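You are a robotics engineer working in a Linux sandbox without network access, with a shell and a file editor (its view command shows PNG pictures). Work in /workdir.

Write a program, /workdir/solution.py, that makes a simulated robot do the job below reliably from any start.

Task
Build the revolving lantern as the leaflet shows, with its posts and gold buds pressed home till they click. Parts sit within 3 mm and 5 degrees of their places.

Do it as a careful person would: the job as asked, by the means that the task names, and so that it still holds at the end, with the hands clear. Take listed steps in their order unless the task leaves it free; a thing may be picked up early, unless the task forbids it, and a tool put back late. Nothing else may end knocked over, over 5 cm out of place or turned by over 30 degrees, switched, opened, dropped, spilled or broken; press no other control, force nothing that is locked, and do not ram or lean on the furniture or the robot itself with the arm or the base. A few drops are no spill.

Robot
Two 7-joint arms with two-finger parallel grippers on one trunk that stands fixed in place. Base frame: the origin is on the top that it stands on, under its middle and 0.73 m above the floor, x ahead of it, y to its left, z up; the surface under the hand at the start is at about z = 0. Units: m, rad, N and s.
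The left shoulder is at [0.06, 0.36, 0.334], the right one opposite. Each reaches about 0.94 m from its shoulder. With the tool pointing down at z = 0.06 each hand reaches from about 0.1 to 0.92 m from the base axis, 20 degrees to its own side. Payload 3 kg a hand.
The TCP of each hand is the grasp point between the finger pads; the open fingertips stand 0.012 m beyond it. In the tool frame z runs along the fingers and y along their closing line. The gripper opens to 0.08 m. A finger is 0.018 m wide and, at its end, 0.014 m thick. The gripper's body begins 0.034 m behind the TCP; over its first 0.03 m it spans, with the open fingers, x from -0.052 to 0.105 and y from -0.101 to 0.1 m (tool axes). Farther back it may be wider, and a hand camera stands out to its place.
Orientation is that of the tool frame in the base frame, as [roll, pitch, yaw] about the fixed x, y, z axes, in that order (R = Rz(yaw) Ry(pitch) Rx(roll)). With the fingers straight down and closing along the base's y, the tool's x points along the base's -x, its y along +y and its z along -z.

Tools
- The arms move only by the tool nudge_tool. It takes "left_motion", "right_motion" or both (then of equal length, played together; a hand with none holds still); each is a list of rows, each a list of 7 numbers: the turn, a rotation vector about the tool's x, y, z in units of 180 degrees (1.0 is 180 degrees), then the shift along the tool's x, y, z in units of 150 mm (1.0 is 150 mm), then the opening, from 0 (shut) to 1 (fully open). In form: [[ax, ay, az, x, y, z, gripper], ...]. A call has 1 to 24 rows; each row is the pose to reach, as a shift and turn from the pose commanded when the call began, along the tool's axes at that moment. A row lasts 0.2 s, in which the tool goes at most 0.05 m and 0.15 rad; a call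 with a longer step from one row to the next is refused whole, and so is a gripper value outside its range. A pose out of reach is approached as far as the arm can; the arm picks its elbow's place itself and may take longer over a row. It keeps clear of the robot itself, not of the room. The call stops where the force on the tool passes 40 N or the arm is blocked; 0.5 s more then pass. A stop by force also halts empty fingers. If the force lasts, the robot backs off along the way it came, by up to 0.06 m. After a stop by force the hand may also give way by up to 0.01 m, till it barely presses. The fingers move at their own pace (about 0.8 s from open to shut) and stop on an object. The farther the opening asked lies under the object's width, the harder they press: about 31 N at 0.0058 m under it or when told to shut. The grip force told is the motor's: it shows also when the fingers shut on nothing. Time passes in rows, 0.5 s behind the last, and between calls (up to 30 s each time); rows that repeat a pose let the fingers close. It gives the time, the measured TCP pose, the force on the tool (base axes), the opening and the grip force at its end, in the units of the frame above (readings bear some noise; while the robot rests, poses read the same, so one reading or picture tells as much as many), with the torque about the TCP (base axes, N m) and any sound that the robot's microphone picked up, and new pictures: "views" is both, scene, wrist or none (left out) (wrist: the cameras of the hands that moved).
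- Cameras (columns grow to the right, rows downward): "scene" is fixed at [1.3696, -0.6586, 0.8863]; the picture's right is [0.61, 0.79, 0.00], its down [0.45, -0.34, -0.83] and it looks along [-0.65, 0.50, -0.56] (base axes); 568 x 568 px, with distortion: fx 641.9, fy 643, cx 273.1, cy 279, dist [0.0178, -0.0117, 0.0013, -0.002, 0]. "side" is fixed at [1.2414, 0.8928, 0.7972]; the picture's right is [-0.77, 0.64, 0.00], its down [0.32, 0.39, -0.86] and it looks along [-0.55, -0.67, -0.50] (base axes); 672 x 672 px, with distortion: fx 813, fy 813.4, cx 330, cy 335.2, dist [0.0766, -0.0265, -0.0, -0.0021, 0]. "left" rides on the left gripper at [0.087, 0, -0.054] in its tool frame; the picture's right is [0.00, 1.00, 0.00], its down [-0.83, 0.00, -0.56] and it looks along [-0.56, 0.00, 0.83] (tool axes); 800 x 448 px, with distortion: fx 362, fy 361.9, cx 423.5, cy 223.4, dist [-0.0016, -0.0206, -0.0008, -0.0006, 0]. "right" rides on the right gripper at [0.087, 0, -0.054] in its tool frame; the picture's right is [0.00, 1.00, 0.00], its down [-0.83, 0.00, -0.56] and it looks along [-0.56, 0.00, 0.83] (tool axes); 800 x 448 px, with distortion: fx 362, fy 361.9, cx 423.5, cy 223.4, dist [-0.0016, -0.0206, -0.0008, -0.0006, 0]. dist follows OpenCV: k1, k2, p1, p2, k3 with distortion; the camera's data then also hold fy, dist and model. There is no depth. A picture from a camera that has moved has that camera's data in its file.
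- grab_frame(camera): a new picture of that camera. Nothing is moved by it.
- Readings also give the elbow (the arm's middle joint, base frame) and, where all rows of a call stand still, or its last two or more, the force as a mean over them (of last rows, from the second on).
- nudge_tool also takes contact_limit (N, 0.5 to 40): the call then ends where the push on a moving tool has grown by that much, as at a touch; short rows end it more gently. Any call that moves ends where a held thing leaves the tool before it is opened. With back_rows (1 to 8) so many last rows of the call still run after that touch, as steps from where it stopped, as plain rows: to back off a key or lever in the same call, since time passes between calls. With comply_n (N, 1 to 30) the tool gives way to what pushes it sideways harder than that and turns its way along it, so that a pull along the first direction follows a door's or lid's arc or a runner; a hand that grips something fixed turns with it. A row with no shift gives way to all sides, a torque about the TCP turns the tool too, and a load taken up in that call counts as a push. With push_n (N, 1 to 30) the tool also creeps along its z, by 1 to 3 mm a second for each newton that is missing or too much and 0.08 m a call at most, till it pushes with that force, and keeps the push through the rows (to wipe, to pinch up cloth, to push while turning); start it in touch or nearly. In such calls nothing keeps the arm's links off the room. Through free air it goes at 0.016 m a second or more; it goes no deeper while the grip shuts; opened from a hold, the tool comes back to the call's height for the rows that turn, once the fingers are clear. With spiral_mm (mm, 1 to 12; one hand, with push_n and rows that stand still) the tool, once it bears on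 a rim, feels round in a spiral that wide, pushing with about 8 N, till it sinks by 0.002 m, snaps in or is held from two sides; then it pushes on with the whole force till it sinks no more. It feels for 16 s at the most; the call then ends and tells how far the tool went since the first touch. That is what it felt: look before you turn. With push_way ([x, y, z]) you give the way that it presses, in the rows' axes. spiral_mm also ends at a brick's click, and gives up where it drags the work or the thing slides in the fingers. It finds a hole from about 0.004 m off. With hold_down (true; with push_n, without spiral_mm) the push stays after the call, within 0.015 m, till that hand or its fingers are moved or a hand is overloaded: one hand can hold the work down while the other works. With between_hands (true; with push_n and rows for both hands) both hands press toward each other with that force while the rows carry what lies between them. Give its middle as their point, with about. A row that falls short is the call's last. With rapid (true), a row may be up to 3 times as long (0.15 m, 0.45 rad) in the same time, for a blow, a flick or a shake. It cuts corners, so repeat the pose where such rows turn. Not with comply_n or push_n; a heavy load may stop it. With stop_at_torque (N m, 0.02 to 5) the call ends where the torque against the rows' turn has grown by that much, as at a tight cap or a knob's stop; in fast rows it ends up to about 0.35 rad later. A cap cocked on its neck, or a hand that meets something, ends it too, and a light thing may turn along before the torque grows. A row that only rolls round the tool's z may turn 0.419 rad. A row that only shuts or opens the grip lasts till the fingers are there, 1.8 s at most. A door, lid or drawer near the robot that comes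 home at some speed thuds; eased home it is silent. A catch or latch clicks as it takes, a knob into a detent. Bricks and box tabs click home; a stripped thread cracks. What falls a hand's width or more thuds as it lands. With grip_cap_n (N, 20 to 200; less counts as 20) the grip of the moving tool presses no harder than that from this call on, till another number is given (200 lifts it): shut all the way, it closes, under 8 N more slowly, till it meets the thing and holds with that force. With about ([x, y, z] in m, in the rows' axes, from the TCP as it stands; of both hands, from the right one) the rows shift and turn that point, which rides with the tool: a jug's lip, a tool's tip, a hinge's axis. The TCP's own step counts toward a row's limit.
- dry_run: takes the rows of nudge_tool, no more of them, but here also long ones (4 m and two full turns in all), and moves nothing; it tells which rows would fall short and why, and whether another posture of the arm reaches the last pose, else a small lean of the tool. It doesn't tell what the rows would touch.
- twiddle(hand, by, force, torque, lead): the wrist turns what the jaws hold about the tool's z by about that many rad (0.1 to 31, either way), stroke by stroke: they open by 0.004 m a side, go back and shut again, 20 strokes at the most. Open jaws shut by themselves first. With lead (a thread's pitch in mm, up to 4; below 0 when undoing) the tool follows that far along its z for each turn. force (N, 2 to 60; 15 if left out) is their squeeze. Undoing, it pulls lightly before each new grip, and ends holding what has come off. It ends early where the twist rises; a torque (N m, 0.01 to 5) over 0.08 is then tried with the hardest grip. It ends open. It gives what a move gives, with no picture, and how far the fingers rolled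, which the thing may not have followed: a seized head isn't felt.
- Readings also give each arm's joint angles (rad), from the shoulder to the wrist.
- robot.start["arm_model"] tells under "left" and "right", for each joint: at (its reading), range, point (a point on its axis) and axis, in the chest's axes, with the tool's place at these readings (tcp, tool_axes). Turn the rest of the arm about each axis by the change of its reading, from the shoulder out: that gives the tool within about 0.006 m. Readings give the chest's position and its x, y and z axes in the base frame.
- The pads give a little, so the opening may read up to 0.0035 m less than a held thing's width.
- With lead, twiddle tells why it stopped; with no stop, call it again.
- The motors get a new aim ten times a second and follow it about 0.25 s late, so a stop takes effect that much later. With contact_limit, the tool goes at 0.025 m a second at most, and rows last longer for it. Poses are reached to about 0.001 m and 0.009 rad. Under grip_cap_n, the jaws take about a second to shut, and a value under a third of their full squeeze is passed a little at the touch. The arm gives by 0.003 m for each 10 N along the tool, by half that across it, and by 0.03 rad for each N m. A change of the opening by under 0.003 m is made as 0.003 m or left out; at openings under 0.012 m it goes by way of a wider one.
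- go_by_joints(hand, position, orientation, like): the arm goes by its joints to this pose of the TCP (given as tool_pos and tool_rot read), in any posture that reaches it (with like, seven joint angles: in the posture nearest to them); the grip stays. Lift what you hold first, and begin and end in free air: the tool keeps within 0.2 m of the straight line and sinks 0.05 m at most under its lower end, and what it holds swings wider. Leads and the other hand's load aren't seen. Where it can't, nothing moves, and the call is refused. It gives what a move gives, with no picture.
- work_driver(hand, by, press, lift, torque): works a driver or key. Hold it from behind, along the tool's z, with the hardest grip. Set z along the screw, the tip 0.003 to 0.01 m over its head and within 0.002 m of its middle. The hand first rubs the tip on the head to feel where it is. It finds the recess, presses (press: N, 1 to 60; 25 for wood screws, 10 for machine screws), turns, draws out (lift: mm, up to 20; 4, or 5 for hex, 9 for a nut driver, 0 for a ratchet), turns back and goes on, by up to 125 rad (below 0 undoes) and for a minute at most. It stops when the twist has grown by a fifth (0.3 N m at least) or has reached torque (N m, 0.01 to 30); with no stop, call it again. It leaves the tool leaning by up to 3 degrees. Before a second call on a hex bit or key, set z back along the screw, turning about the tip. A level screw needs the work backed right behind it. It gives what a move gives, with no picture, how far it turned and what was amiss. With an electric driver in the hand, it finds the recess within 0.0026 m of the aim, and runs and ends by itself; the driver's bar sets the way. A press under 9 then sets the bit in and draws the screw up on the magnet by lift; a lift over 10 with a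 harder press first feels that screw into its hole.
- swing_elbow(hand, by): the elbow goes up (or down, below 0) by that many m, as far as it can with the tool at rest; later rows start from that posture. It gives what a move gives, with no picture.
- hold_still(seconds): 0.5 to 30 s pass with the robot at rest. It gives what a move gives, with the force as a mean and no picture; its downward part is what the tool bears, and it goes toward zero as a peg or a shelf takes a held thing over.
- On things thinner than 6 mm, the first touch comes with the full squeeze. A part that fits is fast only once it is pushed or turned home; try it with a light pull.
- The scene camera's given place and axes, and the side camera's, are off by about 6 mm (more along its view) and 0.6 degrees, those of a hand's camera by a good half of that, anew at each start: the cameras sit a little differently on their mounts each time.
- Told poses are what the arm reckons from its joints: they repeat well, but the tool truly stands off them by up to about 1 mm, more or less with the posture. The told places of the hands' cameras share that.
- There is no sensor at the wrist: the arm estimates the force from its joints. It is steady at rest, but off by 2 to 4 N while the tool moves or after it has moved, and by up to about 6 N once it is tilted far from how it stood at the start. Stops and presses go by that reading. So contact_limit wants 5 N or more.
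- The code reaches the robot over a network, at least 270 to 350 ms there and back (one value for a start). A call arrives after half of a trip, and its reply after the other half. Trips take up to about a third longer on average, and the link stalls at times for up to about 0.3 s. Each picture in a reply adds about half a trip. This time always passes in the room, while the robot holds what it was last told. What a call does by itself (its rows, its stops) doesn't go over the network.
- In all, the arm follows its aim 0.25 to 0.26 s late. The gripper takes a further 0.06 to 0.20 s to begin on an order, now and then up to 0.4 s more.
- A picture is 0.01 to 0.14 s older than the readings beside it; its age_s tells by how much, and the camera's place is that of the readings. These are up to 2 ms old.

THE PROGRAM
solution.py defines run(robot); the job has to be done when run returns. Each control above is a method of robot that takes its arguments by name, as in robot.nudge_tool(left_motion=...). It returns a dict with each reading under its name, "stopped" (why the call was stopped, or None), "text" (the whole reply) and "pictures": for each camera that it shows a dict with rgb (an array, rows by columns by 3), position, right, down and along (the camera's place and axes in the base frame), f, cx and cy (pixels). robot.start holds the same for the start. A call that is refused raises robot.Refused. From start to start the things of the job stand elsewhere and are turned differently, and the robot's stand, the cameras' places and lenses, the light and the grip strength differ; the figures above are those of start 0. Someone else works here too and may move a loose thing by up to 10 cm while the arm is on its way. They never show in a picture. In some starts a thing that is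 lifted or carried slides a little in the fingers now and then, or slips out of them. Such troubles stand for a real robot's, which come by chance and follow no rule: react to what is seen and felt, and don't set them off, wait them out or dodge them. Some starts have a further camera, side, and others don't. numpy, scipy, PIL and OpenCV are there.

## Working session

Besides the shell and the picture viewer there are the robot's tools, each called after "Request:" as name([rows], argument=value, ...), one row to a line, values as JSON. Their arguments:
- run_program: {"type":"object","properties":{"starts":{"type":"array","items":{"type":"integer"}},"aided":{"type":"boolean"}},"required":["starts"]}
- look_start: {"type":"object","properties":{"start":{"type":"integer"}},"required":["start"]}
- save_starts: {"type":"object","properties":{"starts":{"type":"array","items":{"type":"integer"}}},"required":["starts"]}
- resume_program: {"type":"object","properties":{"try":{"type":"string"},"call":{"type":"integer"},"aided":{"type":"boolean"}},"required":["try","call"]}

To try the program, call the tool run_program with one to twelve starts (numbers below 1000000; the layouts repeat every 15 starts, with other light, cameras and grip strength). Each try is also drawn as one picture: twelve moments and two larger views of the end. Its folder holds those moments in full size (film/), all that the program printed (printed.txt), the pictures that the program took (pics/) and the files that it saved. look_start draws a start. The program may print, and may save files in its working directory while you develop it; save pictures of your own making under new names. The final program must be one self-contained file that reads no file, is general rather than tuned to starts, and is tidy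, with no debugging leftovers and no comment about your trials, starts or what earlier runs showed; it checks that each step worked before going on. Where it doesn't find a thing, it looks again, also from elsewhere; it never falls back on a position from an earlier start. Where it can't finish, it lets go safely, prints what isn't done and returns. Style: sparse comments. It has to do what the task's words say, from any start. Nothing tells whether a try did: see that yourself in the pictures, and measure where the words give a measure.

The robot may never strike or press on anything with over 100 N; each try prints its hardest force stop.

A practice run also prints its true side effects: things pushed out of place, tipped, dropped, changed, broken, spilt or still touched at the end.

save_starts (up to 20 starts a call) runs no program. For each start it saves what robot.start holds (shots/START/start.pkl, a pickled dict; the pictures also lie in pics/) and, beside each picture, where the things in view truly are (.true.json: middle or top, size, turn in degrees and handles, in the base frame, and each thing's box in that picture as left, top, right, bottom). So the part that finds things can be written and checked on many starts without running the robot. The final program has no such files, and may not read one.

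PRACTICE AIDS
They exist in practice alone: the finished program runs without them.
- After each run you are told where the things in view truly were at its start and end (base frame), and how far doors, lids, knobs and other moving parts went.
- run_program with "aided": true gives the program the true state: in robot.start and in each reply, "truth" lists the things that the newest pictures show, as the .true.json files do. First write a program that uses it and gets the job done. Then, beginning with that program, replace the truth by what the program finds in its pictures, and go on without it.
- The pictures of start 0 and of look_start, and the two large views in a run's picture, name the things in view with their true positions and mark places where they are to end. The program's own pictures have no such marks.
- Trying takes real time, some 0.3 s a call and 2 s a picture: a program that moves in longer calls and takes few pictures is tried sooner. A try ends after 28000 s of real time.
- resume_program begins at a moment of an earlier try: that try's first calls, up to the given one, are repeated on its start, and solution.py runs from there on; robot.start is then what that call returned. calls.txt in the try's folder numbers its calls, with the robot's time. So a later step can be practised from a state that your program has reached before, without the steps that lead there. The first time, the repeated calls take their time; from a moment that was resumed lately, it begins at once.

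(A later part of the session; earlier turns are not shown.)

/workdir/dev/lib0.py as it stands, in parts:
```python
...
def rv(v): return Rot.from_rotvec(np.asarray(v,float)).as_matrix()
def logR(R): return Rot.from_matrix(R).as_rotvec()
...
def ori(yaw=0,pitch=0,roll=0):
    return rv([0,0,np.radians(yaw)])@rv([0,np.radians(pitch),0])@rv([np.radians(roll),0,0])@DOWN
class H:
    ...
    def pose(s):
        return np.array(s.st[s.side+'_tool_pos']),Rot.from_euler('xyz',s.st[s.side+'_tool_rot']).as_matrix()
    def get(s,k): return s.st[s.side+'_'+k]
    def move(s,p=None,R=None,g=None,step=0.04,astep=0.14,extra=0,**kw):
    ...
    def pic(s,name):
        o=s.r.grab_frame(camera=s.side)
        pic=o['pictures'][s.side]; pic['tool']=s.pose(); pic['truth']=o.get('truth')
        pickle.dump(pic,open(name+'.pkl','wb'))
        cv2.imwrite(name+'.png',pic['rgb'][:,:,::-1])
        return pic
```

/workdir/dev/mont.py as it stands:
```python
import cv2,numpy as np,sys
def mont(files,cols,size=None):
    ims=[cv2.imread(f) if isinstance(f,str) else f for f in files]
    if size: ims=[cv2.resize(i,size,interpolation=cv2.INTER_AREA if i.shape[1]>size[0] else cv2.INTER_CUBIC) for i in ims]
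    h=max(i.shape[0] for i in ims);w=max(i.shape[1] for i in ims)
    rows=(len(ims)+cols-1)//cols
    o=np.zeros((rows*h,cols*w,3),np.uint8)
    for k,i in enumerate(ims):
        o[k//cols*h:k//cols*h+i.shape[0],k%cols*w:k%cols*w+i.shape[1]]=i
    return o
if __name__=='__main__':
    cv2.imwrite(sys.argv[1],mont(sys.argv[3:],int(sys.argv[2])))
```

Request:
run_program(starts=[1], aided=true)

```text
start 1: the program ran to its end; ended at 90 s after 56 calls; force stops 1, the hardest at 62 N; side effects: none; picture: runs/004_start1/film.png
truly, at the start (base frame, m): pivot lamp middle [0.613, -0.076, 0.068], turned -132.0 degrees; fish drum middle [0.454, 0.211, 0.065], turned -170.0 degrees; yellow screen middle [0.41, -0.317, 0.086], turned -180.0 degrees; yellow screen middle [0.41, -0.207, 0.086], turned -180.0 degrees; pink screen middle [0.41, -0.262, 0.086], turned -180.0 degrees; pink screen middle [0.41, -0.152, 0.086], turned -180.0 degrees; lantern top frame middle [0.42, 0.385, 0.029], turned 90.0 degrees; lantern post middle [0.55, -0.32, 0.102], turned 90.0 degrees; lantern post middle [0.55, -0.265, 0.102], turned 90.0 degrees; lantern post middle [0.55, -0.21, 0.102], turned 90.0 degrees; lantern post middle [0.55, -0.155, 0.102], turned 90.0 degrees; gold bud middle [0.529, 0.452, 0.023], turned -40.0 degrees; gold bud middle [0.593, 0.109, 0.023], turned 167.0 degrees; gold bud middle [0.334, 0.272, 0.023], turned 153.0 degrees; gold bud middle [0.574, 0.301, 0.023], turned 29.0 degrees; lantern base middle [0.475, 0.055, 0.03], turned 90.0 degrees
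truly, at the end (base frame, m): pivot lamp middle [0.613, -0.076, 0.068], turned -132.0 degrees; fish drum middle [0.454, 0.211, 0.065], turned -170.0 degrees; yellow screen middle [0.41, -0.317, 0.086], turned -180.0 degrees; yellow screen middle [0.41, -0.207, 0.086], turned -180.0 degrees; pink screen middle [0.41, -0.262, 0.086], turned -180.0 degrees; pink screen middle [0.41, -0.152, 0.086], turned -180.0 degrees; lantern top frame middle [0.42, 0.385, 0.029], turned 90.0 degrees; lantern post middle [0.55, -0.32, 0.102], turned 90.0 degrees; lantern post middle [0.55, -0.265, 0.102], turned 90.0 degrees; lantern post middle [0.55, -0.21, 0.102], turned 90.0 degrees; lantern post middle [0.55, -0.155, 0.102], turned 90.0 degrees; gold bud middle [0.529, 0.452, 0.023], turned -40.0 degrees; gold bud middle [0.593, 0.109, 0.023], turned 167.0 degrees; gold bud middle [0.334, 0.272, 0.023], turned 153.0 degrees; gold bud middle [0.574, 0.301, 0.023], turned 29.0 degrees; lantern base middle [0.475, 0.055, 0.03], turned 90.0 degrees
4 -0.0931  0.1958] [-15.89 -15.85 -88.97] F [-1.1, 1.1, -2.3] M [-0.31, -0.14, 0.28] op 0.0801 gf 0.1 q [1.782, 1.082, -1.431, 1.97, 0.787, 1.26, 1.593] None 
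post2 right t 16.7 [ 0.5563 -0.1318  0.1379] [ -9.22 -10.38 -89.35] F [0.1, 0.8, 5.3] M [-0.4, 0.24, 0.11] op 0.0801 gf 0.1 q [1.714, 1.045, -1.328, 2.098, 0.958, 1.072, 1.443] stopped in row 4 (right hand): the force on the tool passed its limit at 62 N (the readings are from after the stop); the commanded pose is now the measured one 
scr0 right t 22.1 [ 0.4094 -0.1073  0.1847] [ -8.27  -7.48 -89.89] F [-2.6, 0.8, -0.2] M [-0.22, -0.24, 0.02] op 0.0801 gf 0.0 q [2.278, 1.016, -1.623, 2.452, 0.972, 1.178, 1.538] None 
scr1 right t 28.8 [ 0.4389 -0.2096  0.2321] [ 0.07 25.1  -0.21] F [-2.5, -2.1, 0.4] M [-0.04, -0.37, 0.16] op 0.0801 gf 0.0 q [2.187, 0.126, -1.88, 2.342, 0.248, 1.276, 0.155] None 
base0 right t 34.8 [0.4988 0.0551 0.1469] [-0.16 24.92  0.34] F [-1.7, -2.5, -0.2] M [0.09, -0.1, -0.02] op 0.0801 gf 0.0 q [2.861, -1.241, -1.81, 1.646, -0.833, 1.464, 1.203] None 
base1 right t 36.9 [ 0.5665 -0.0104  0.0771] [ 0.22 10.08 -0.22] F [-0.9, 0.1, -1.0] M [-0.14, -0.08, 0.01] op 0.0801 gf 0.0 q [2.744, -1.222, -1.936, 1.754, -1.089, 1.229, 1.169] None 
lamp0 right t 43.2 [ 0.6013 -0.0558  0.1886] [ -4.95  -8.63 -59.25] F [-0.9, -1.4, 0.5] M [0.06, -0.06, 0.11] op 0.0801 gf 0.1 q [2.852, -0.616, -2.196, 1.885, -0.787, 1.033, 2.073] None 
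drum0 left t 52.9 [0.4569 0.2111 0.1801] [-0.32 -0.11 -0.02] F [0.9, 0.1, 1.5] M [0.06, 0.08, 0.06] op 0.0801 gf 0.0 q [0.009, -0.108, 0.358, 2.641, 0.075, 0.6, 0.304] None 
drum1 left t 59.7 [0.4533 0.2901 0.1637] [-23.35 -23.33 -87.52] F [-0.8, 0.3, 0.7] M [0.15, -0.1, 0.16] op 0.0801 gf 0.0 q [0.496, -0.098, -0.456, 2.69, 0.81, 0.688, -2.199] None 
frame0 left t 66.9 [0.4004 0.3846 0.1227] [-0.21  0.06 -0.09] F [-0.3, -0.7, 0.7] M [0.3, -0.03, 0.13] op 0.0801 gf 0.1 q [-0.23, -0.14, 0.178, 2.909, 0.075, 0.372, -0.127] None 
bud0 left t 73.7 [0.5979 0.315  0.0638] [-2.41  9.48 28.73] F [0.3, -1.3, 0.1] M [0.22, -0.01, 0.17] op 0.0801 gf 0.1 q [-0.204, 0.504, 0.264, 2.138, -0.065, 0.658, 0.593] None 
bud1 left t 80.6 [0.5884 0.2772 0.0634] [  5.31   8.65 -60.46] F [1.3, -1.0, 0.3] M [0.03, 0.4, 0.09] op 0.0801 gf 0.1 q [-0.185, 0.504, 0.351, 2.162, -0.506, 0.667, -0.499] None 
bud2 left t 87.6 [0.5499 0.2876 0.0635] [  12.81    3.93 -149.06] F [-0.3, -0.9, 0.0] M [0.17, -0.04, -0.04] op 0.0801 gf 0.1 q [-0.241, 0.393, 0.307, 2.419, -0.824, 0.291, -1.785] None
```

```bash
cd /workdir; d=runs/004_start1; python3 dev/mont.py dev/a.png 2 $d/{post0,post1,post2,scr0,scr1,base0,base1,lamp0}.png;  python3 dev/mont.py dev/b.png 2 $d/{drum0,drum1,frame0,bud0,bud1,bud2}.png
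```

```text
(no output)
```

View /workdir/dev/a.png

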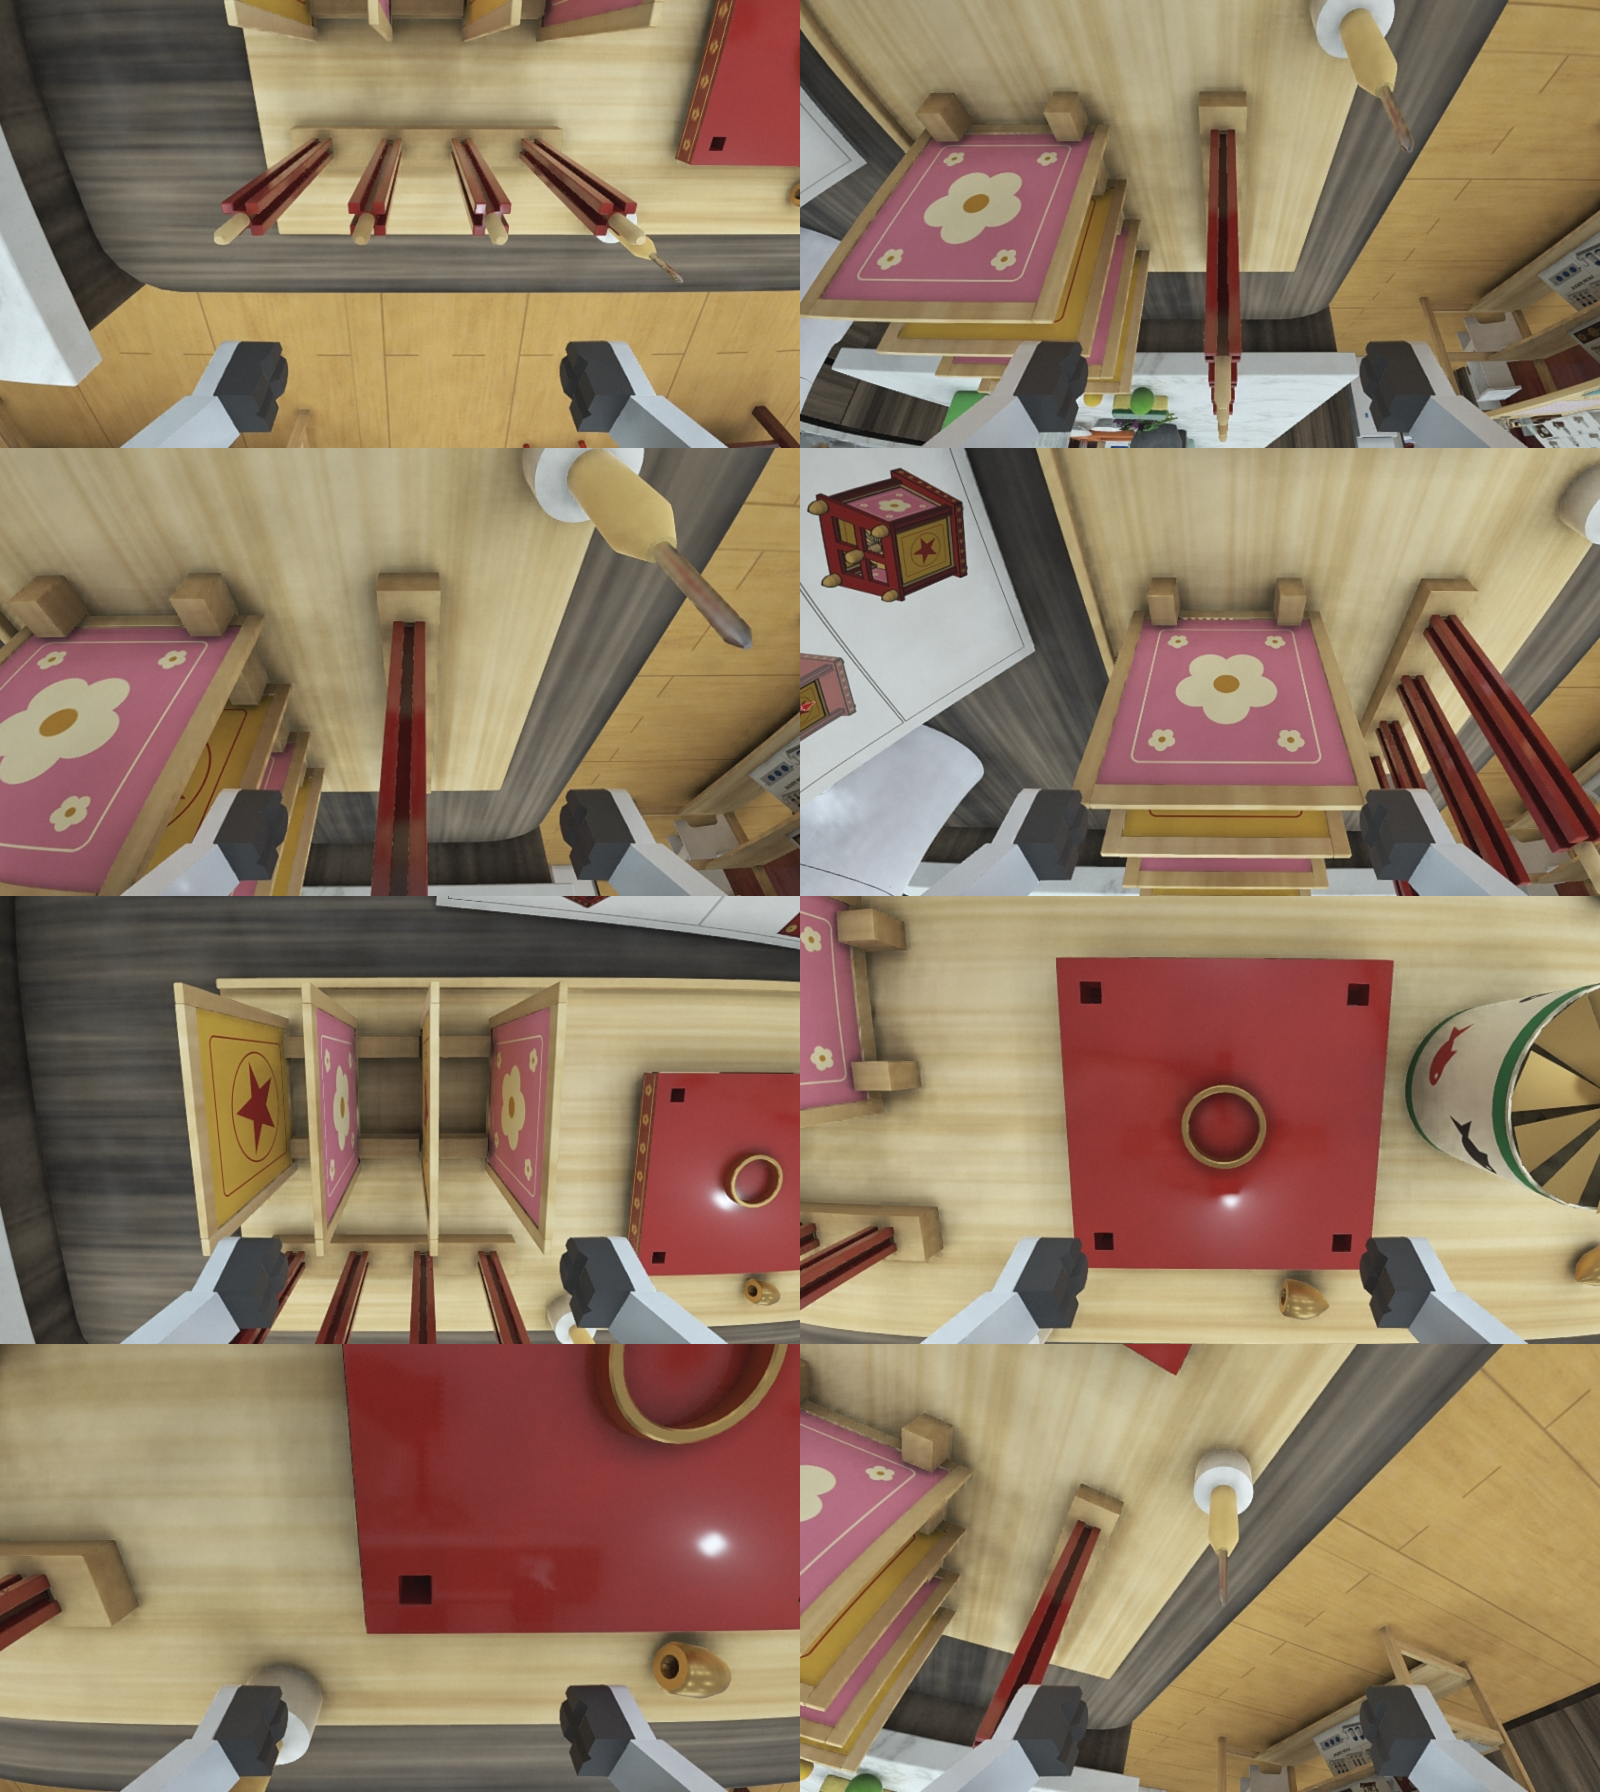

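View /workdir/dev/b.png

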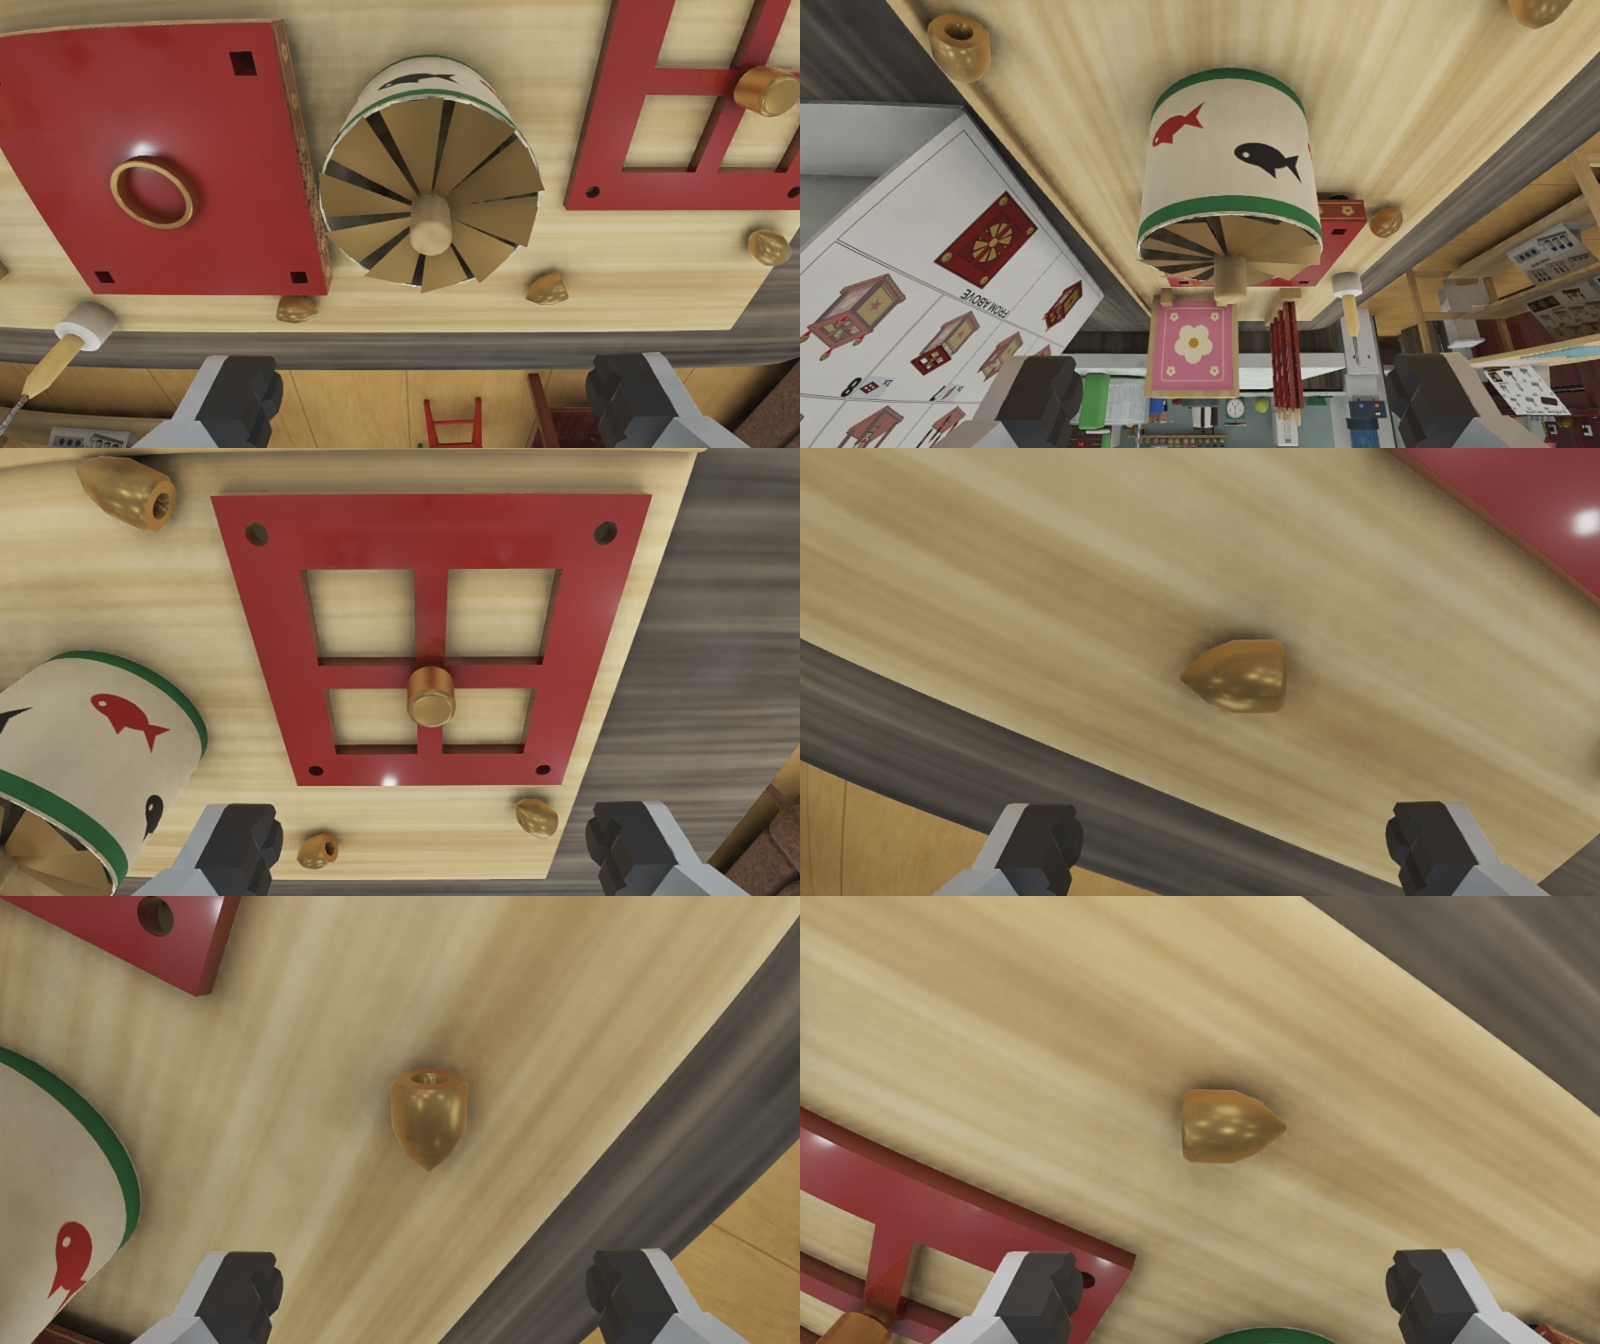

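```bash
cd /workdir
mkdir -p dev/src; cat > dev/e3.py <<'E'
def fk(m,q):
    R=np.eye(3);t=np.zeros(3);P=[];A=[]
    for a,p,d in zip(m['axis'],m['point'],np.array(q)-m['at']):
        a=np.array(a);a/=np.linalg.norm(a);p=np.array(p)
        P.append(R@p+t);A.append(R@a)
        r=rv(a*d); t=t+R@(p-r@p); R=R@r
    return R@np.array(m['tcp'])+t+[0,0,0.334],R@np.array(m['tool_axes']).T
def look(h,name,tgt,z,yaw=0,pitch=0,roll=0):
    R=ori(yaw,pitch,roll)
    a=R@np.array([-0.48,0,0.877]); off=R@np.array([0.087,0,-0.054])
    d=(z+off[2]-tgt[2])/-a[2]
    p=np.array(tgt)-d*a-off
    h.move(p,R,extra=1); 
    pp,RR=h.pose(); pf,Rf=fk(h.r.start['arm_model'][h.side],h.get('joint angles'))
    print(name,'err',((pp-p)*1000).round(1),np.degrees(logR(RR@R.T)).round(2),'fk',((pf-pp)*1000).round(1),np.degrees(logR(Rf@RR.T)).round(2),h.get('joint angles'),h.get('wrist_force'))
    h.pic(name)
def run(robot):
    t0=time.time()
    L=H(robot,'left');R=H(robot,'right')
    L.move([0.45,0.5,0.38])
    b=[0.475,0.055,0.036]
    for h,s in((R,1),(L,-1)):
        for i,(z,yaw,pitch,roll) in enumerate([(.3,0,0,0),(.24,0,25,0),(.26,45,10,20),(.24,90,0,0),(.24,90,30,-10),(.26,135,10,-20),(.26,180,0,0),(.24,180,30,0),(.30,110,15,20),(.24,-20,10,-20),(.24,0,10,0)]):
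            look(h,'cal_%s%02d'%(h.side[0],i),b,z,s*yaw,pitch,s*roll)
        if h is R:
            p=np.array([0.5,0.0,0.3]);Rt=ori(0)
            for k in range(4):
                h.move(p,Rt); pp,RR=h.pose(); print('corr',((pp-p)*1000).round(1),np.degrees(logR(RR@Rt.T)).round(2),h.get('wrist_force'))
            for k in range(5):
                h.st=robot.nudge_tool(right_motion=[[0,0,0,0.0003/.15,0,0,1]]); pp,RR=h.pose(); print('step',((pp-p)*1000).round(1),np.degrees(logR(RR@Rt.T)).round(2),h.get('wrist_force'))
            for k in range(5):
                h.st=robot.nudge_tool(right_motion=[[0,0,0.2/180,0,0,0,1]]); pp,RR=h.pose(); print('turn',((pp-p)*1000).round(1),np.degrees(logR(RR@Rt.T)).round(2),h.get('wrist_force'))
            for g in (0.5,0.2,0,1):
                h.move(g=g,extra=4); h.pic('fing%d'%(g*10)); print(h.get('opening'),h.get('grip_force'))
            h.move([0.5,-0.35,0.35])
    print(time.time()-t0)
E
cat dev/lib0.py dev/e3.py > solution.py
```

```text
(no output)
```

Request:
run_program(starts=[1])

```text
start 1: the program ran to its end; ended at 94 s after 68 calls; force stops 0; side effects: none; picture: runs/005_start1/film.png
truly, at the start (base frame, m): pivot lamp middle [0.613, -0.076, 0.068], turned -132.0 degrees; fish drum middle [0.454, 0.211, 0.065], turned -170.0 degrees; yellow screen middle [0.41, -0.317, 0.086], turned -180.0 degrees; yellow screen middle [0.41, -0.207, 0.086], turned -180.0 degrees; pink screen middle [0.41, -0.262, 0.086], turned -180.0 degrees; pink screen middle [0.41, -0.152, 0.086], turned -180.0 degrees; lantern top frame middle [0.42, 0.385, 0.029], turned 90.0 degrees; lantern post middle [0.55, -0.32, 0.102], turned 90.0 degrees; lantern post middle [0.55, -0.265, 0.102],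 turned 90.0 degrees; lantern post middle [0.55, -0.21, 0.102], turned 90.0 degrees; lantern post middle [0.55, -0.155, 0.102], turned 90.0 degrees; gold bud middle [0.529, 0.452, 0.023], turned -40.0 degrees; gold bud middle [0.593, 0.109, 0.023], turned 167.0 degrees; gold bud middle [0.334, 0.272, 0.023], turned 153.0 degrees; gold bud middle [0.574, 0.301, 0.023], turned 29.0 degrees; lantern base middle [0.475, 0.055, 0.03], turned 90.0 degrees
truly, at the end (base frame, m): pivot lamp middle [0.613, -0.076, 0.068], turned -132.0 degrees; fish drum middle [0.454, 0.211, 0.065], turned -170.0 degrees; yellow screen middle [0.41, -0.317, 0.086], turned -180.0 degrees; yellow screen middle [0.41, -0.207, 0.086], turned -180.0 degrees; pink screen middle [0.41, -0.262, 0.086], turned -180.0 degrees; pink screen middle [0.41, -0.152, 0.086], turned -180.0 degrees; lantern top frame middle [0.42, 0.385, 0.029], turned 90.0 degrees; lantern post middle [0.55, -0.32, 0.102], turned 90.0 degrees; lantern post middle [0.55, -0.265, 0.102], turned 90.0 degrees; lantern post middle [0.55, -0.21, 0.102], turned 90.0 degrees; lantern post middle [0.55, -0.155, 0.102], turned 90.0 degrees; gold bud middle [0.529, 0.452, 0.023], turned -40.0 degrees; gold bud middle [0.593, 0.109, 0.023], turned 167.0 degrees; gold bud middle [0.334, 0.272, 0.023], turned 153.0 degrees; gold bud middle [0.574, 0.301, 0.023], turned 29.0 degrees; lantern base middle [0.475, 0.055, 0.03], turned 90.0 degrees
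.0, -0.5, -1.7]
corr [-0.3  0.3 -0.1] [-0.26  0.11  0.09] [-0.8, 0.0, -0.6]
corr [ 0.9 -0.7  0.1] [0.49 0.11 0.09] [-0.4, -0.4, 0.1]
step [ 0.7 -0.7 -0.1] [0.43 0.11 0.09] [-0.3, -0.3, 0.1]
step [ 0.7 -0.7 -0.1] [0.43 0.11 0.09] [-0.4, -0.3, 0.0]
step [-0.7 -0.7  0.1] [0.43 0.11 0.09] [-0.3, -0.6, 0.6]
step [-0.6 -0.8 -0.1] [0.43 0.11 0.09] [-0.4, -0.6, 0.6]
step [-0.6 -0.8 -0.1] [0.43 0.11 0.09] [-0.3, -0.7, 0.4]
turn [-0.6 -0.8 -0.1] [ 0.44  0.11 -0.44] [-1.2, -0.2, -0.1]
turn [-0.6 -0.8 -0.1] [ 0.44  0.11 -0.44] [-1.1, -0.2, -0.1]
turn [-0.6 -0.8 -0.1] [ 0.38  0.11 -0.89] [-1.1, -0.4, 0.0]
turn [-0.6 -0.8 -0.1] [ 0.38  0.11 -0.89] [-1.0, -0.4, 0.1]
turn [-0.6 -0.8 -0.1] [ 0.38  0.11 -0.89] [-1.1, -0.4, -0.1]
0.0399 0.0
0.0161 0.0
0.0 22.3
0.0798 0.0
cal_l00 err [ 0.6 -0.6 -1.3] [0.02 0.   0.03] fk [ 0.3 -0.2  0.9] [-0.02 -0.11 -0.08] [0.129, -0.311, 0.599, 2.438, 0.209, 0.972, 0.586] [1.2, -0.5, 0.6]
cal_l01 err [-0.2  0.2 -0.3] [0.08 0.04 0.05] fk [-0.4 -0.2 -0. ] [-0.03 -0.03 -0.02] [0.012, 0.358, 0.562, 1.866, 0.047, 1.34, 0.562] [2.1, -1.4, -0.4]
cal_l02 err [0.4 0.  0.4] [ 0.08 -0.2  -0.16] fk [-0.3 -0.4 -0. ] [ 0.01  0.02 -0.08] [-0.209, 0.14, 0.611, 2.086, 0.188, 1.234, -0.438] [2.7, -1.2, -1.9]
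cal_l03 err [-0.2 -0.1  0.5] [-0.    0.09  0.01] fk [-0.1  0.4  0.2] [ 0.05 -0.03  0.  ] [-0.133, -0.079, 0.675, 2.398, 0.068, 0.808, -1.077] [0.9, 1.0, -1.3]
cal_l04 err [ 0.4  0.4 -0.5] [ 0.02 -0.4   0.07] fk [-0.1  0.5  0.1] [-0.03 -0.    0.03] [0.148, 0.283, 0.81, 2.039, -0.663, 1.337, -0.339] [0.9, -1.5, 0.6]
cal_l05 err [-0.2 -0.2  0.1] [-0.37  0.49 -0.01] fk [ 0.4 -0.   0.1] [-0.06  0.    0.05] [0.295, -0.344, 0.279, 2.77, 0.044, 0.328, -1.847] [-2.6, -0.3, 0.6]
cal_l06 err [-0.1  0.3 -0.4] [0.32 0.12 0.23] fk [-0.1 -0.2  0.2] [-0.02 -0.03 -0.11] [0.375, 0.145, 0.197, 2.082, -0.04, 0.922, -2.545] [-0.8, -1.4, -1.6]
cal_l07 err [-0.2  0.3  0. ] [-0.28 -0.19 -0.39] fk [-0.4 -0.6  0.1] [ 0.03 -0.05 -0.08] [0.353, -0.201, 0.361, 2.653, -0.801, 0.37, -1.716] [-1.0, -1.8, -0.9]
cal_l08 err [ 0.   0.2 -0.5] [0.24 0.12 0.24] fk [ 0.5 -0.1  0.7] [-0.02 -0.09  0.07] [0.379, 0.463, 0.29, 1.485, -0.253, 1.635, -1.162] [2.8, -0.9, -0.8]
cal_l09 err [ 0.6  0.4 -0.4] [ 0.24 -0.07 -0.  ] fk [ 0.  -0.3  0.1] [ 0.04 -0.09 -0.1 ] [0.672, 0.379, 0.08, 1.749, -0.045, 1.405, 1.086] [3.3, -3.7, -0.6]
cal_l10 err [ 0.2 -0.1 -0.1] [-0.2   0.08  0.  ] fk [-0.4 -0.8  0.8] [-0.08 -0.06 -0.07] [0.539, 0.054, 0.084, 2.227, 0.12, 1.004, 0.55] [2.1, -2.7, -1.3]
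92.86607265472412
```

```bash
cd /workdir; cat runs/005*/printed.txt
```

```text
cal_r00 err [-0.5  0.   0. ] [ 0.02 -0.   -0.15] fk [ 0.  -0.4 -0.3] [-0.12  0.04  0.05] [0.45, -0.024, 0.45, 2.182, 0.012, 0.983, 0.895] [-0.7, -2.0, 0.7]
cal_r01 err [ 0.2  0.5 -0.3] [ 0.03  0.32 -0.11] fk [ 0.2 -0.2  0.8] [-0.07 -0.09 -0.01] [0.36, 0.525, 0.368, 1.581, 0.103, 1.405, 0.681] [-1.0, -0.8, -0.5]
cal_r02 err [ 0.2 -0.1  0.3] [-0.16 -0.28  0.35] fk [-0.   0.5 -0.1] [ 0.04 -0.05  0.06] [0.122, 0.281, 0.468, 1.906, 0.188, 1.225, -0.258] [-0.8, -0.8, -0.5]
cal_r03 err [0.4 0.5 0.3] [ 0.11 -0.09 -0.13] fk [-0.1 -0.4 -0.6] [-0.04  0.09  0.01] [0.176, 0.138, 0.548, 2.173, -0.094, 0.852, -0.787] [-0.5, -1.1, -0.1]
cal_r04 err [-0.9 -0.2  0. ] [ 0.09 -0.15 -0.04] fk [-0.2 -0.   0.5] [ 0.02 -0.07  0.05] [0.599, 0.511, 0.513, 1.648, -0.632, 1.492, -0.314] [-0.9, 0.3, -0.2]
cal_r05 err [ 1.  -0.4  0.1] [-0.24  0.36  0.01] fk [-0.   0.7  0.4] [ 0.02 -0.11  0.14] [0.295, -0.143, 0.442, 2.545, -0.236, 0.382, -1.442] [-2.1, 0.7, -1.1]
cal_r06 err [-0.3  0.2  0.6] [-0.02 -0.11  0.17] fk [-0.3 -0.2 -0.8] [0.03 0.12 0.03] [0.332, 0.354, 0.422, 1.819, -0.169, 1.004, -2.323] [-1.9, -0.9, 0.1]
cal_r07 err [0.5 0.2 0. ] [ 0.08 -0.08 -0.18] fk [-0.   0.3  0.5] [ 0.07 -0.02  0.11] [0.515, 0.045, 0.391, 2.353, -0.855, 0.572, -1.543] [-0.4, 0.7, -0.2]
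cal_r08 err [ 0.   0.3 -0.5] [-0.1   0.23  0.03] fk [0.3 0.1 0.5] [ 0.09 -0.07  0.02] [0.578, 0.764, 0.272, 0.993, -0.257, 1.836, -1.07] [-2.5, -0.9, -0.4]
cal_r09 err [-0.5  0.6 -0.5] [ 0.22 -0.3  -0.08] fk [ 0.8 -0.3  0.8] [-0.   -0.09  0.07] [0.86, 0.637, -0.007, 1.335, 0.031, 1.55, 1.166] [0.2, 0.2, 0.4]
cal_r10 err [ 0.7 -0.9  0.7] [-0.2 -0.2  0. ] fk [0.3 0.  0. ] [-0.03  0.    0.06] [0.733, 0.248, 0.04, 1.965, 0.122, 1.058, 0.705] [-1.1, -0.9, 0.1]
corr [-0.1  0.2 -1.2] [0.09 0.4  0.09] [-1.6, -0.7, -0.2]
corr [0.3 0.6 0.7] [ 0.09 -0.29  0.09] [-1.0, -0.5, -1.7]
corr [-0.3  0.3 -0.1] [-0.26  0.11  0.09] [-0.8, 0.0, -0.6]
corr [ 0.9 -0.7  0.1] [0.49 0.11 0.09] [-0.4, -0.4, 0.1]
step [ 0.7 -0.7 -0.1] [0.43 0.11 0.09] [-0.3, -0.3, 0.1]
step [ 0.7 -0.7 -0.1] [0.43 0.11 0.09] [-0.4, -0.3, 0.0]
step [-0.7 -0.7  0.1] [0.43 0.11 0.09] [-0.3, -0.6, 0.6]
step [-0.6 -0.8 -0.1] [0.43 0.11 0.09] [-0.4, -0.6, 0.6]
step [-0.6 -0.8 -0.1] [0.43 0.11 0.09] [-0.3, -0.7, 0.4]
turn [-0.6 -0.8 -0.1] [ 0.44  0.11 -0.44] [-1.2, -0.2, -0.1]
turn [-0.6 -0.8 -0.1] [ 0.44  0.11 -0.44] [-1.1, -0.2, -0.1]
turn [-0.6 -0.8 -0.1] [ 0.38  0.11 -0.89] [-1.1, -0.4, 0.0]
turn [-0.6 -0.8 -0.1] [ 0.38  0.11 -0.89] [-1.0, -0.4, 0.1]
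turn [-0.6 -0.8 -0.1] [ 0.38  0.11 -0.89] [-1.1, -0.4, -0.1]
0.0399 0.0
0.0161 0.0
0.0 22.3
0.0798 0.0
cal_l00 err [ 0.6 -0.6 -1.3] [0.02 0.   0.03] fk [ 0.3 -0.2  0.9] [-0.02 -0.11 -0.08] [0.129, -0.311, 0.599, 2.438, 0.209, 0.972, 0.586] [1.2, -0.5, 0.6]
cal_l01 err [-0.2  0.2 -0.3] [0.08 0.04 0.05] fk [-0.4 -0.2 -0. ] [-0.03 -0.03 -0.02] [0.012, 0.358, 0.562, 1.866, 0.047, 1.34, 0.562] [2.1, -1.4, -0.4]
cal_l02 err [0.4 0.  0.4] [ 0.08 -0.2  -0.16] fk [-0.3 -0.4 -0. ] [ 0.01  0.02 -0.08] [-0.209, 0.14, 0.611, 2.086, 0.188, 1.234, -0.438] [2.7, -1.2, -1.9]
cal_l03 err [-0.2 -0.1  0.5] [-0.    0.09  0.01] fk [-0.1  0.4  0.2] [ 0.05 -0.03  0.  ] [-0.133, -0.079, 0.675, 2.398, 0.068, 0.808, -1.077] [0.9, 1.0, -1.3]
cal_l04 err [ 0.4  0.4 -0.5] [ 0.02 -0.4   0.07] fk [-0.1  0.5  0.1] [-0.03 -0.    0.03] [0.148, 0.283, 0.81, 2.039, -0.663, 1.337, -0.339] [0.9, -1.5, 0.6]
cal_l05 err [-0.2 -0.2  0.1] [-0.37  0.49 -0.01] fk [ 0.4 -0.   0.1] [-0.06  0.    0.05] [0.295, -0.344, 0.279, 2.77, 0.044, 0.328, -1.847] [-2.6, -0.3, 0.6]
cal_l06 err [-0.1  0.3 -0.4] [0.32 0.12 0.23] fk [-0.1 -0.2  0.2] [-0.02 -0.03 -0.11] [0.375, 0.145, 0.197, 2.082, -0.04, 0.922, -2.545] [-0.8, -1.4, -1.6]
cal_l07 err [-0.2  0.3  0. ] [-0.28 -0.19 -0.39] fk [-0.4 -0.6  0.1] [ 0.03 -0.05 -0.08] [0.353, -0.201, 0.361, 2.653, -0.801, 0.37, -1.716] [-1.0, -1.8, -0.9]
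cal_l08 err [ 0.   0.2 -0.5] [0.24 0.12 0.24] fk [ 0.5 -0.1  0.7] [-0.02 -0.09  0.07] [0.379, 0.463, 0.29, 1.485, -0.253, 1.635, -1.162] [2.8, -0.9, -0.8]
cal_l09 err [ 0.6  0.4 -0.4] [ 0.24 -0.07 -0.  ] fk [ 0.  -0.3  0.1] [ 0.04 -0.09 -0.1 ] [0.672, 0.379, 0.08, 1.749, -0.045, 1.405, 1.086] [3.3, -3.7, -0.6]
cal_l10 err [ 0.2 -0.1 -0.1] [-0.2   0.08  0.  ] fk [-0.4 -0.8  0.8] [-0.08 -0.06 -0.07] [0.539, 0.054, 0.084, 2.227, 0.12, 1.004, 0.55] [2.1, -2.7, -1.3]
92.86607265472412
```

```bash
cd /workdir; cat > dev/cal0.py <<'E'
import sys,glob; sys.path.insert(0,'dev')
from lib0 import *
from scipy.optimize import least_squares
def camRT(p): return np.array(p['position']),np.array([p['right'],p['down'],p['along']]).T
def proj(p,X,c=np.zeros(6)):
    t,R=camRT(p); t=t+R@c[:3]; R=R@rv(c[3:6])
    Y=(np.atleast_2d(X)-t)@R; x=Y[:,0]/Y[:,2];y=Y[:,1]/Y[:,2]; k1,k2,p1,p2,k3=p['dist'];r=x*x+y*y
    d=1+r*(k1+r*(k2+r*k3))
    return np.c_[p['f']*(x*d+2*p1*x*y+p2*(r+2*x*x))+p['cx'],p['fy']*(y*d+p1*(r+2*y*y)+2*p2*x*y)+p['cy']]
S=np.array([[1,1],[-1,1],[-1,-1],[1,-1]])
def holes(b,h=0.068): return np.c_[S*h,np.zeros(4)]@rv([b[4],b[5],b[3]]).T+b[:3]
def meas(p,u):
    im=p['rgb'][:,:,0].astype(float)
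    for it in range(3):
        x,y=np.round(u).astype(int); r=18 if it==0 else 13
        if x<r or y<r or x>=800-r or y>=448-r: return None
        w=im[y-r:y+r+1,x-r:x+r+1]; bg=np.median(w); lo=np.percentile(w,3)
        m=(w<(bg+lo)/2).astype(np.uint8)
        n,lab,st,ce=cv2.connectedComponentsWithStats(m)
        if n<2: return None
        k=1+np.argmax(st[1:,4]); mm=cv2.dilate((lab==k).astype(np.uint8),np.ones((3,3)))>0
        a=np.clip((bg-w)/(bg-lo)*1.6-0.3,0,1)*mm
        yy,xx=np.mgrid[-r:r+1,-r:r+1]; u=np.array([x+(a*xx).sum()/a.sum(),y+(a*yy).sum()/a.sum()])
    return u
if __name__=='__main__':
  for s in 'rl':
    P=[pickle.load(open(f,'rb')) for f in sorted(glob.glob('runs/005_start1/cal_%s*.pkl'%s))]
    b0=np.array([.475,.055,.036,0,0,0]); obs=[]
    for i,p in enumerate(P):
        t,R=camRT(p); tp,tR=p['tool']
        if i<2: print((tR.T@(t-tp)),(tR.T@R).round(4).ravel())
        for k,u in enumerate(proj(p,holes(b0))):
            m=meas(p,u)
            if m is not None: obs.append((i,k,m))
    def res(x):
        return np.concatenate([proj(P[i],holes(x[6:12],x[12])[k],x[:6])[0]-m for i,k,m in obs])
    o=least_squares(res,np.r_[np.zeros(6),b0,0.068],loss='soft_l1',f_scale=0.5,x_scale=1e-3)
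    print(s,len(obs),'cam',o.x[:3]*1000,np.degrees(o.x[3:6]),'base',o.x[6:9]*1000,np.degrees(o.x[9:12]),o.x[12])
    r=res(o.x).reshape(-1,2)
    for i in range(len(P)): print(i,r[[j for j,ob in enumerate(obs) if ob[0]==i]].round(1).ravel())
    np.save('dev/c1_%s.npy'%s,o.x)
E
python3 dev/cal0.py; d=runs/005_start1;python3 dev/mont.py dev/a.png 2 $d/{fing0,fing2,cal_r02,cal_r07}.png
```

```text
[ 0.0875 -0.0011 -0.0533] [ 0.0015 -0.8268 -0.5625  1.      0.0014  0.0006  0.0004 -0.5625  0.8268]
[ 0.0873 -0.0013 -0.0525] [ 0.0001 -0.8257 -0.5641  1.      0.0006 -0.0009  0.0011 -0.5641  0.8257]
r 44 cam [-0.0487 -2.8888  0.3509] [-0.2177  0.0339  0.0431] base [474.3106  53.8536  39.2578] [-0.081  -0.0001 -0.0407] 0.06790045411460958
0 [-0.1 -0.  -0.2  0.1 -0.1  0.1  0.   0.1]
1 [ 0.2 -0.   0.2 -0.1  0.2 -0.2  0.1 -0. ]
2 [-0.2  0.1 -0.2 -0.1 -0.2 -0.1 -0.2 -0.1]
3 [0.1 0.1 0.1 0.  0.  0.1 0.1 0.2]
4 [-0.  -0.1  0.   0.1  0.1  0.1  0.  -0. ]
5 [-0.1 -0.2 -0.  -0.1 -0.1 -0.2 -0.1 -0.3]
6 [-0.1 -0.2 -0.  -0.1  0.2  0.  -0.  -0.2]
7 [-0.2  0.2  0.1  0.1 -0.   0.3 -0.1  0.1]
8 [ 0.2 -0.   0.   0.1  0.1  0.1  0.3 -0. ]
9 [-0.2 -0.1 -0.2 -0.   0.  -0.1  0.  -0.1]
10 [ 0.1  0.1  0.   0.2  0.1  0.1 -0.1  0.1]
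[ 0.0869  0.0007 -0.0533] [-0.0005 -0.8266 -0.5628  1.     -0.0002 -0.0007  0.0005 -0.5628  0.8266]
[ 0.0869  0.0005 -0.053 ] [-0.0015 -0.8265 -0.5629  1.     -0.0012 -0.001   0.0001 -0.5629  0.8265]
l 44 cam [-2.4365 -1.4801 11.7462] [0.3362 0.0767 0.4341] base [474.7384  55.2745  39.2544] [-0.1554  0.023  -0.0314] 0.06773906807839637
0 [ 0.1 -0.   0.  -0.   0.1 -0.2  0.1 -0.1]
1 [ 0.3 -0.1 -0.1 -0.2 -0.2 -0.   0.2  0.2]
2 [-0.1  0.2 -0.2 -0.2 -0.1 -0.1  0.1  0.2]
3 [-0.1  0.2  0.1  0.2  0.   0.2  0.   0. ]
4 [ 0.   0.2  0.2  0.2 -0.1  0.2  0.1  0.3]
5 [ 0.2 -0.3  0.1 -0.3 -0.1  0.2  0.1 -0.1]
6 [-0.1 -0.3 -0.2 -0.  -0.2 -0.1 -0.4 -0.1]
7 [ 0.   0.1 -0.1  0.  -0.   0.  -0.2  0.2]
8 [-0.1 -0.1  0.1 -0.1  0.1  0.  -0.1 -0.2]
9 [ 0.  -0.3 -0.  -0.4  0.1 -0.7  0.1 -0.6]
10 [ 0.1  0.3 -0.2  0.4  0.2  0.3  0.   0.3]
```

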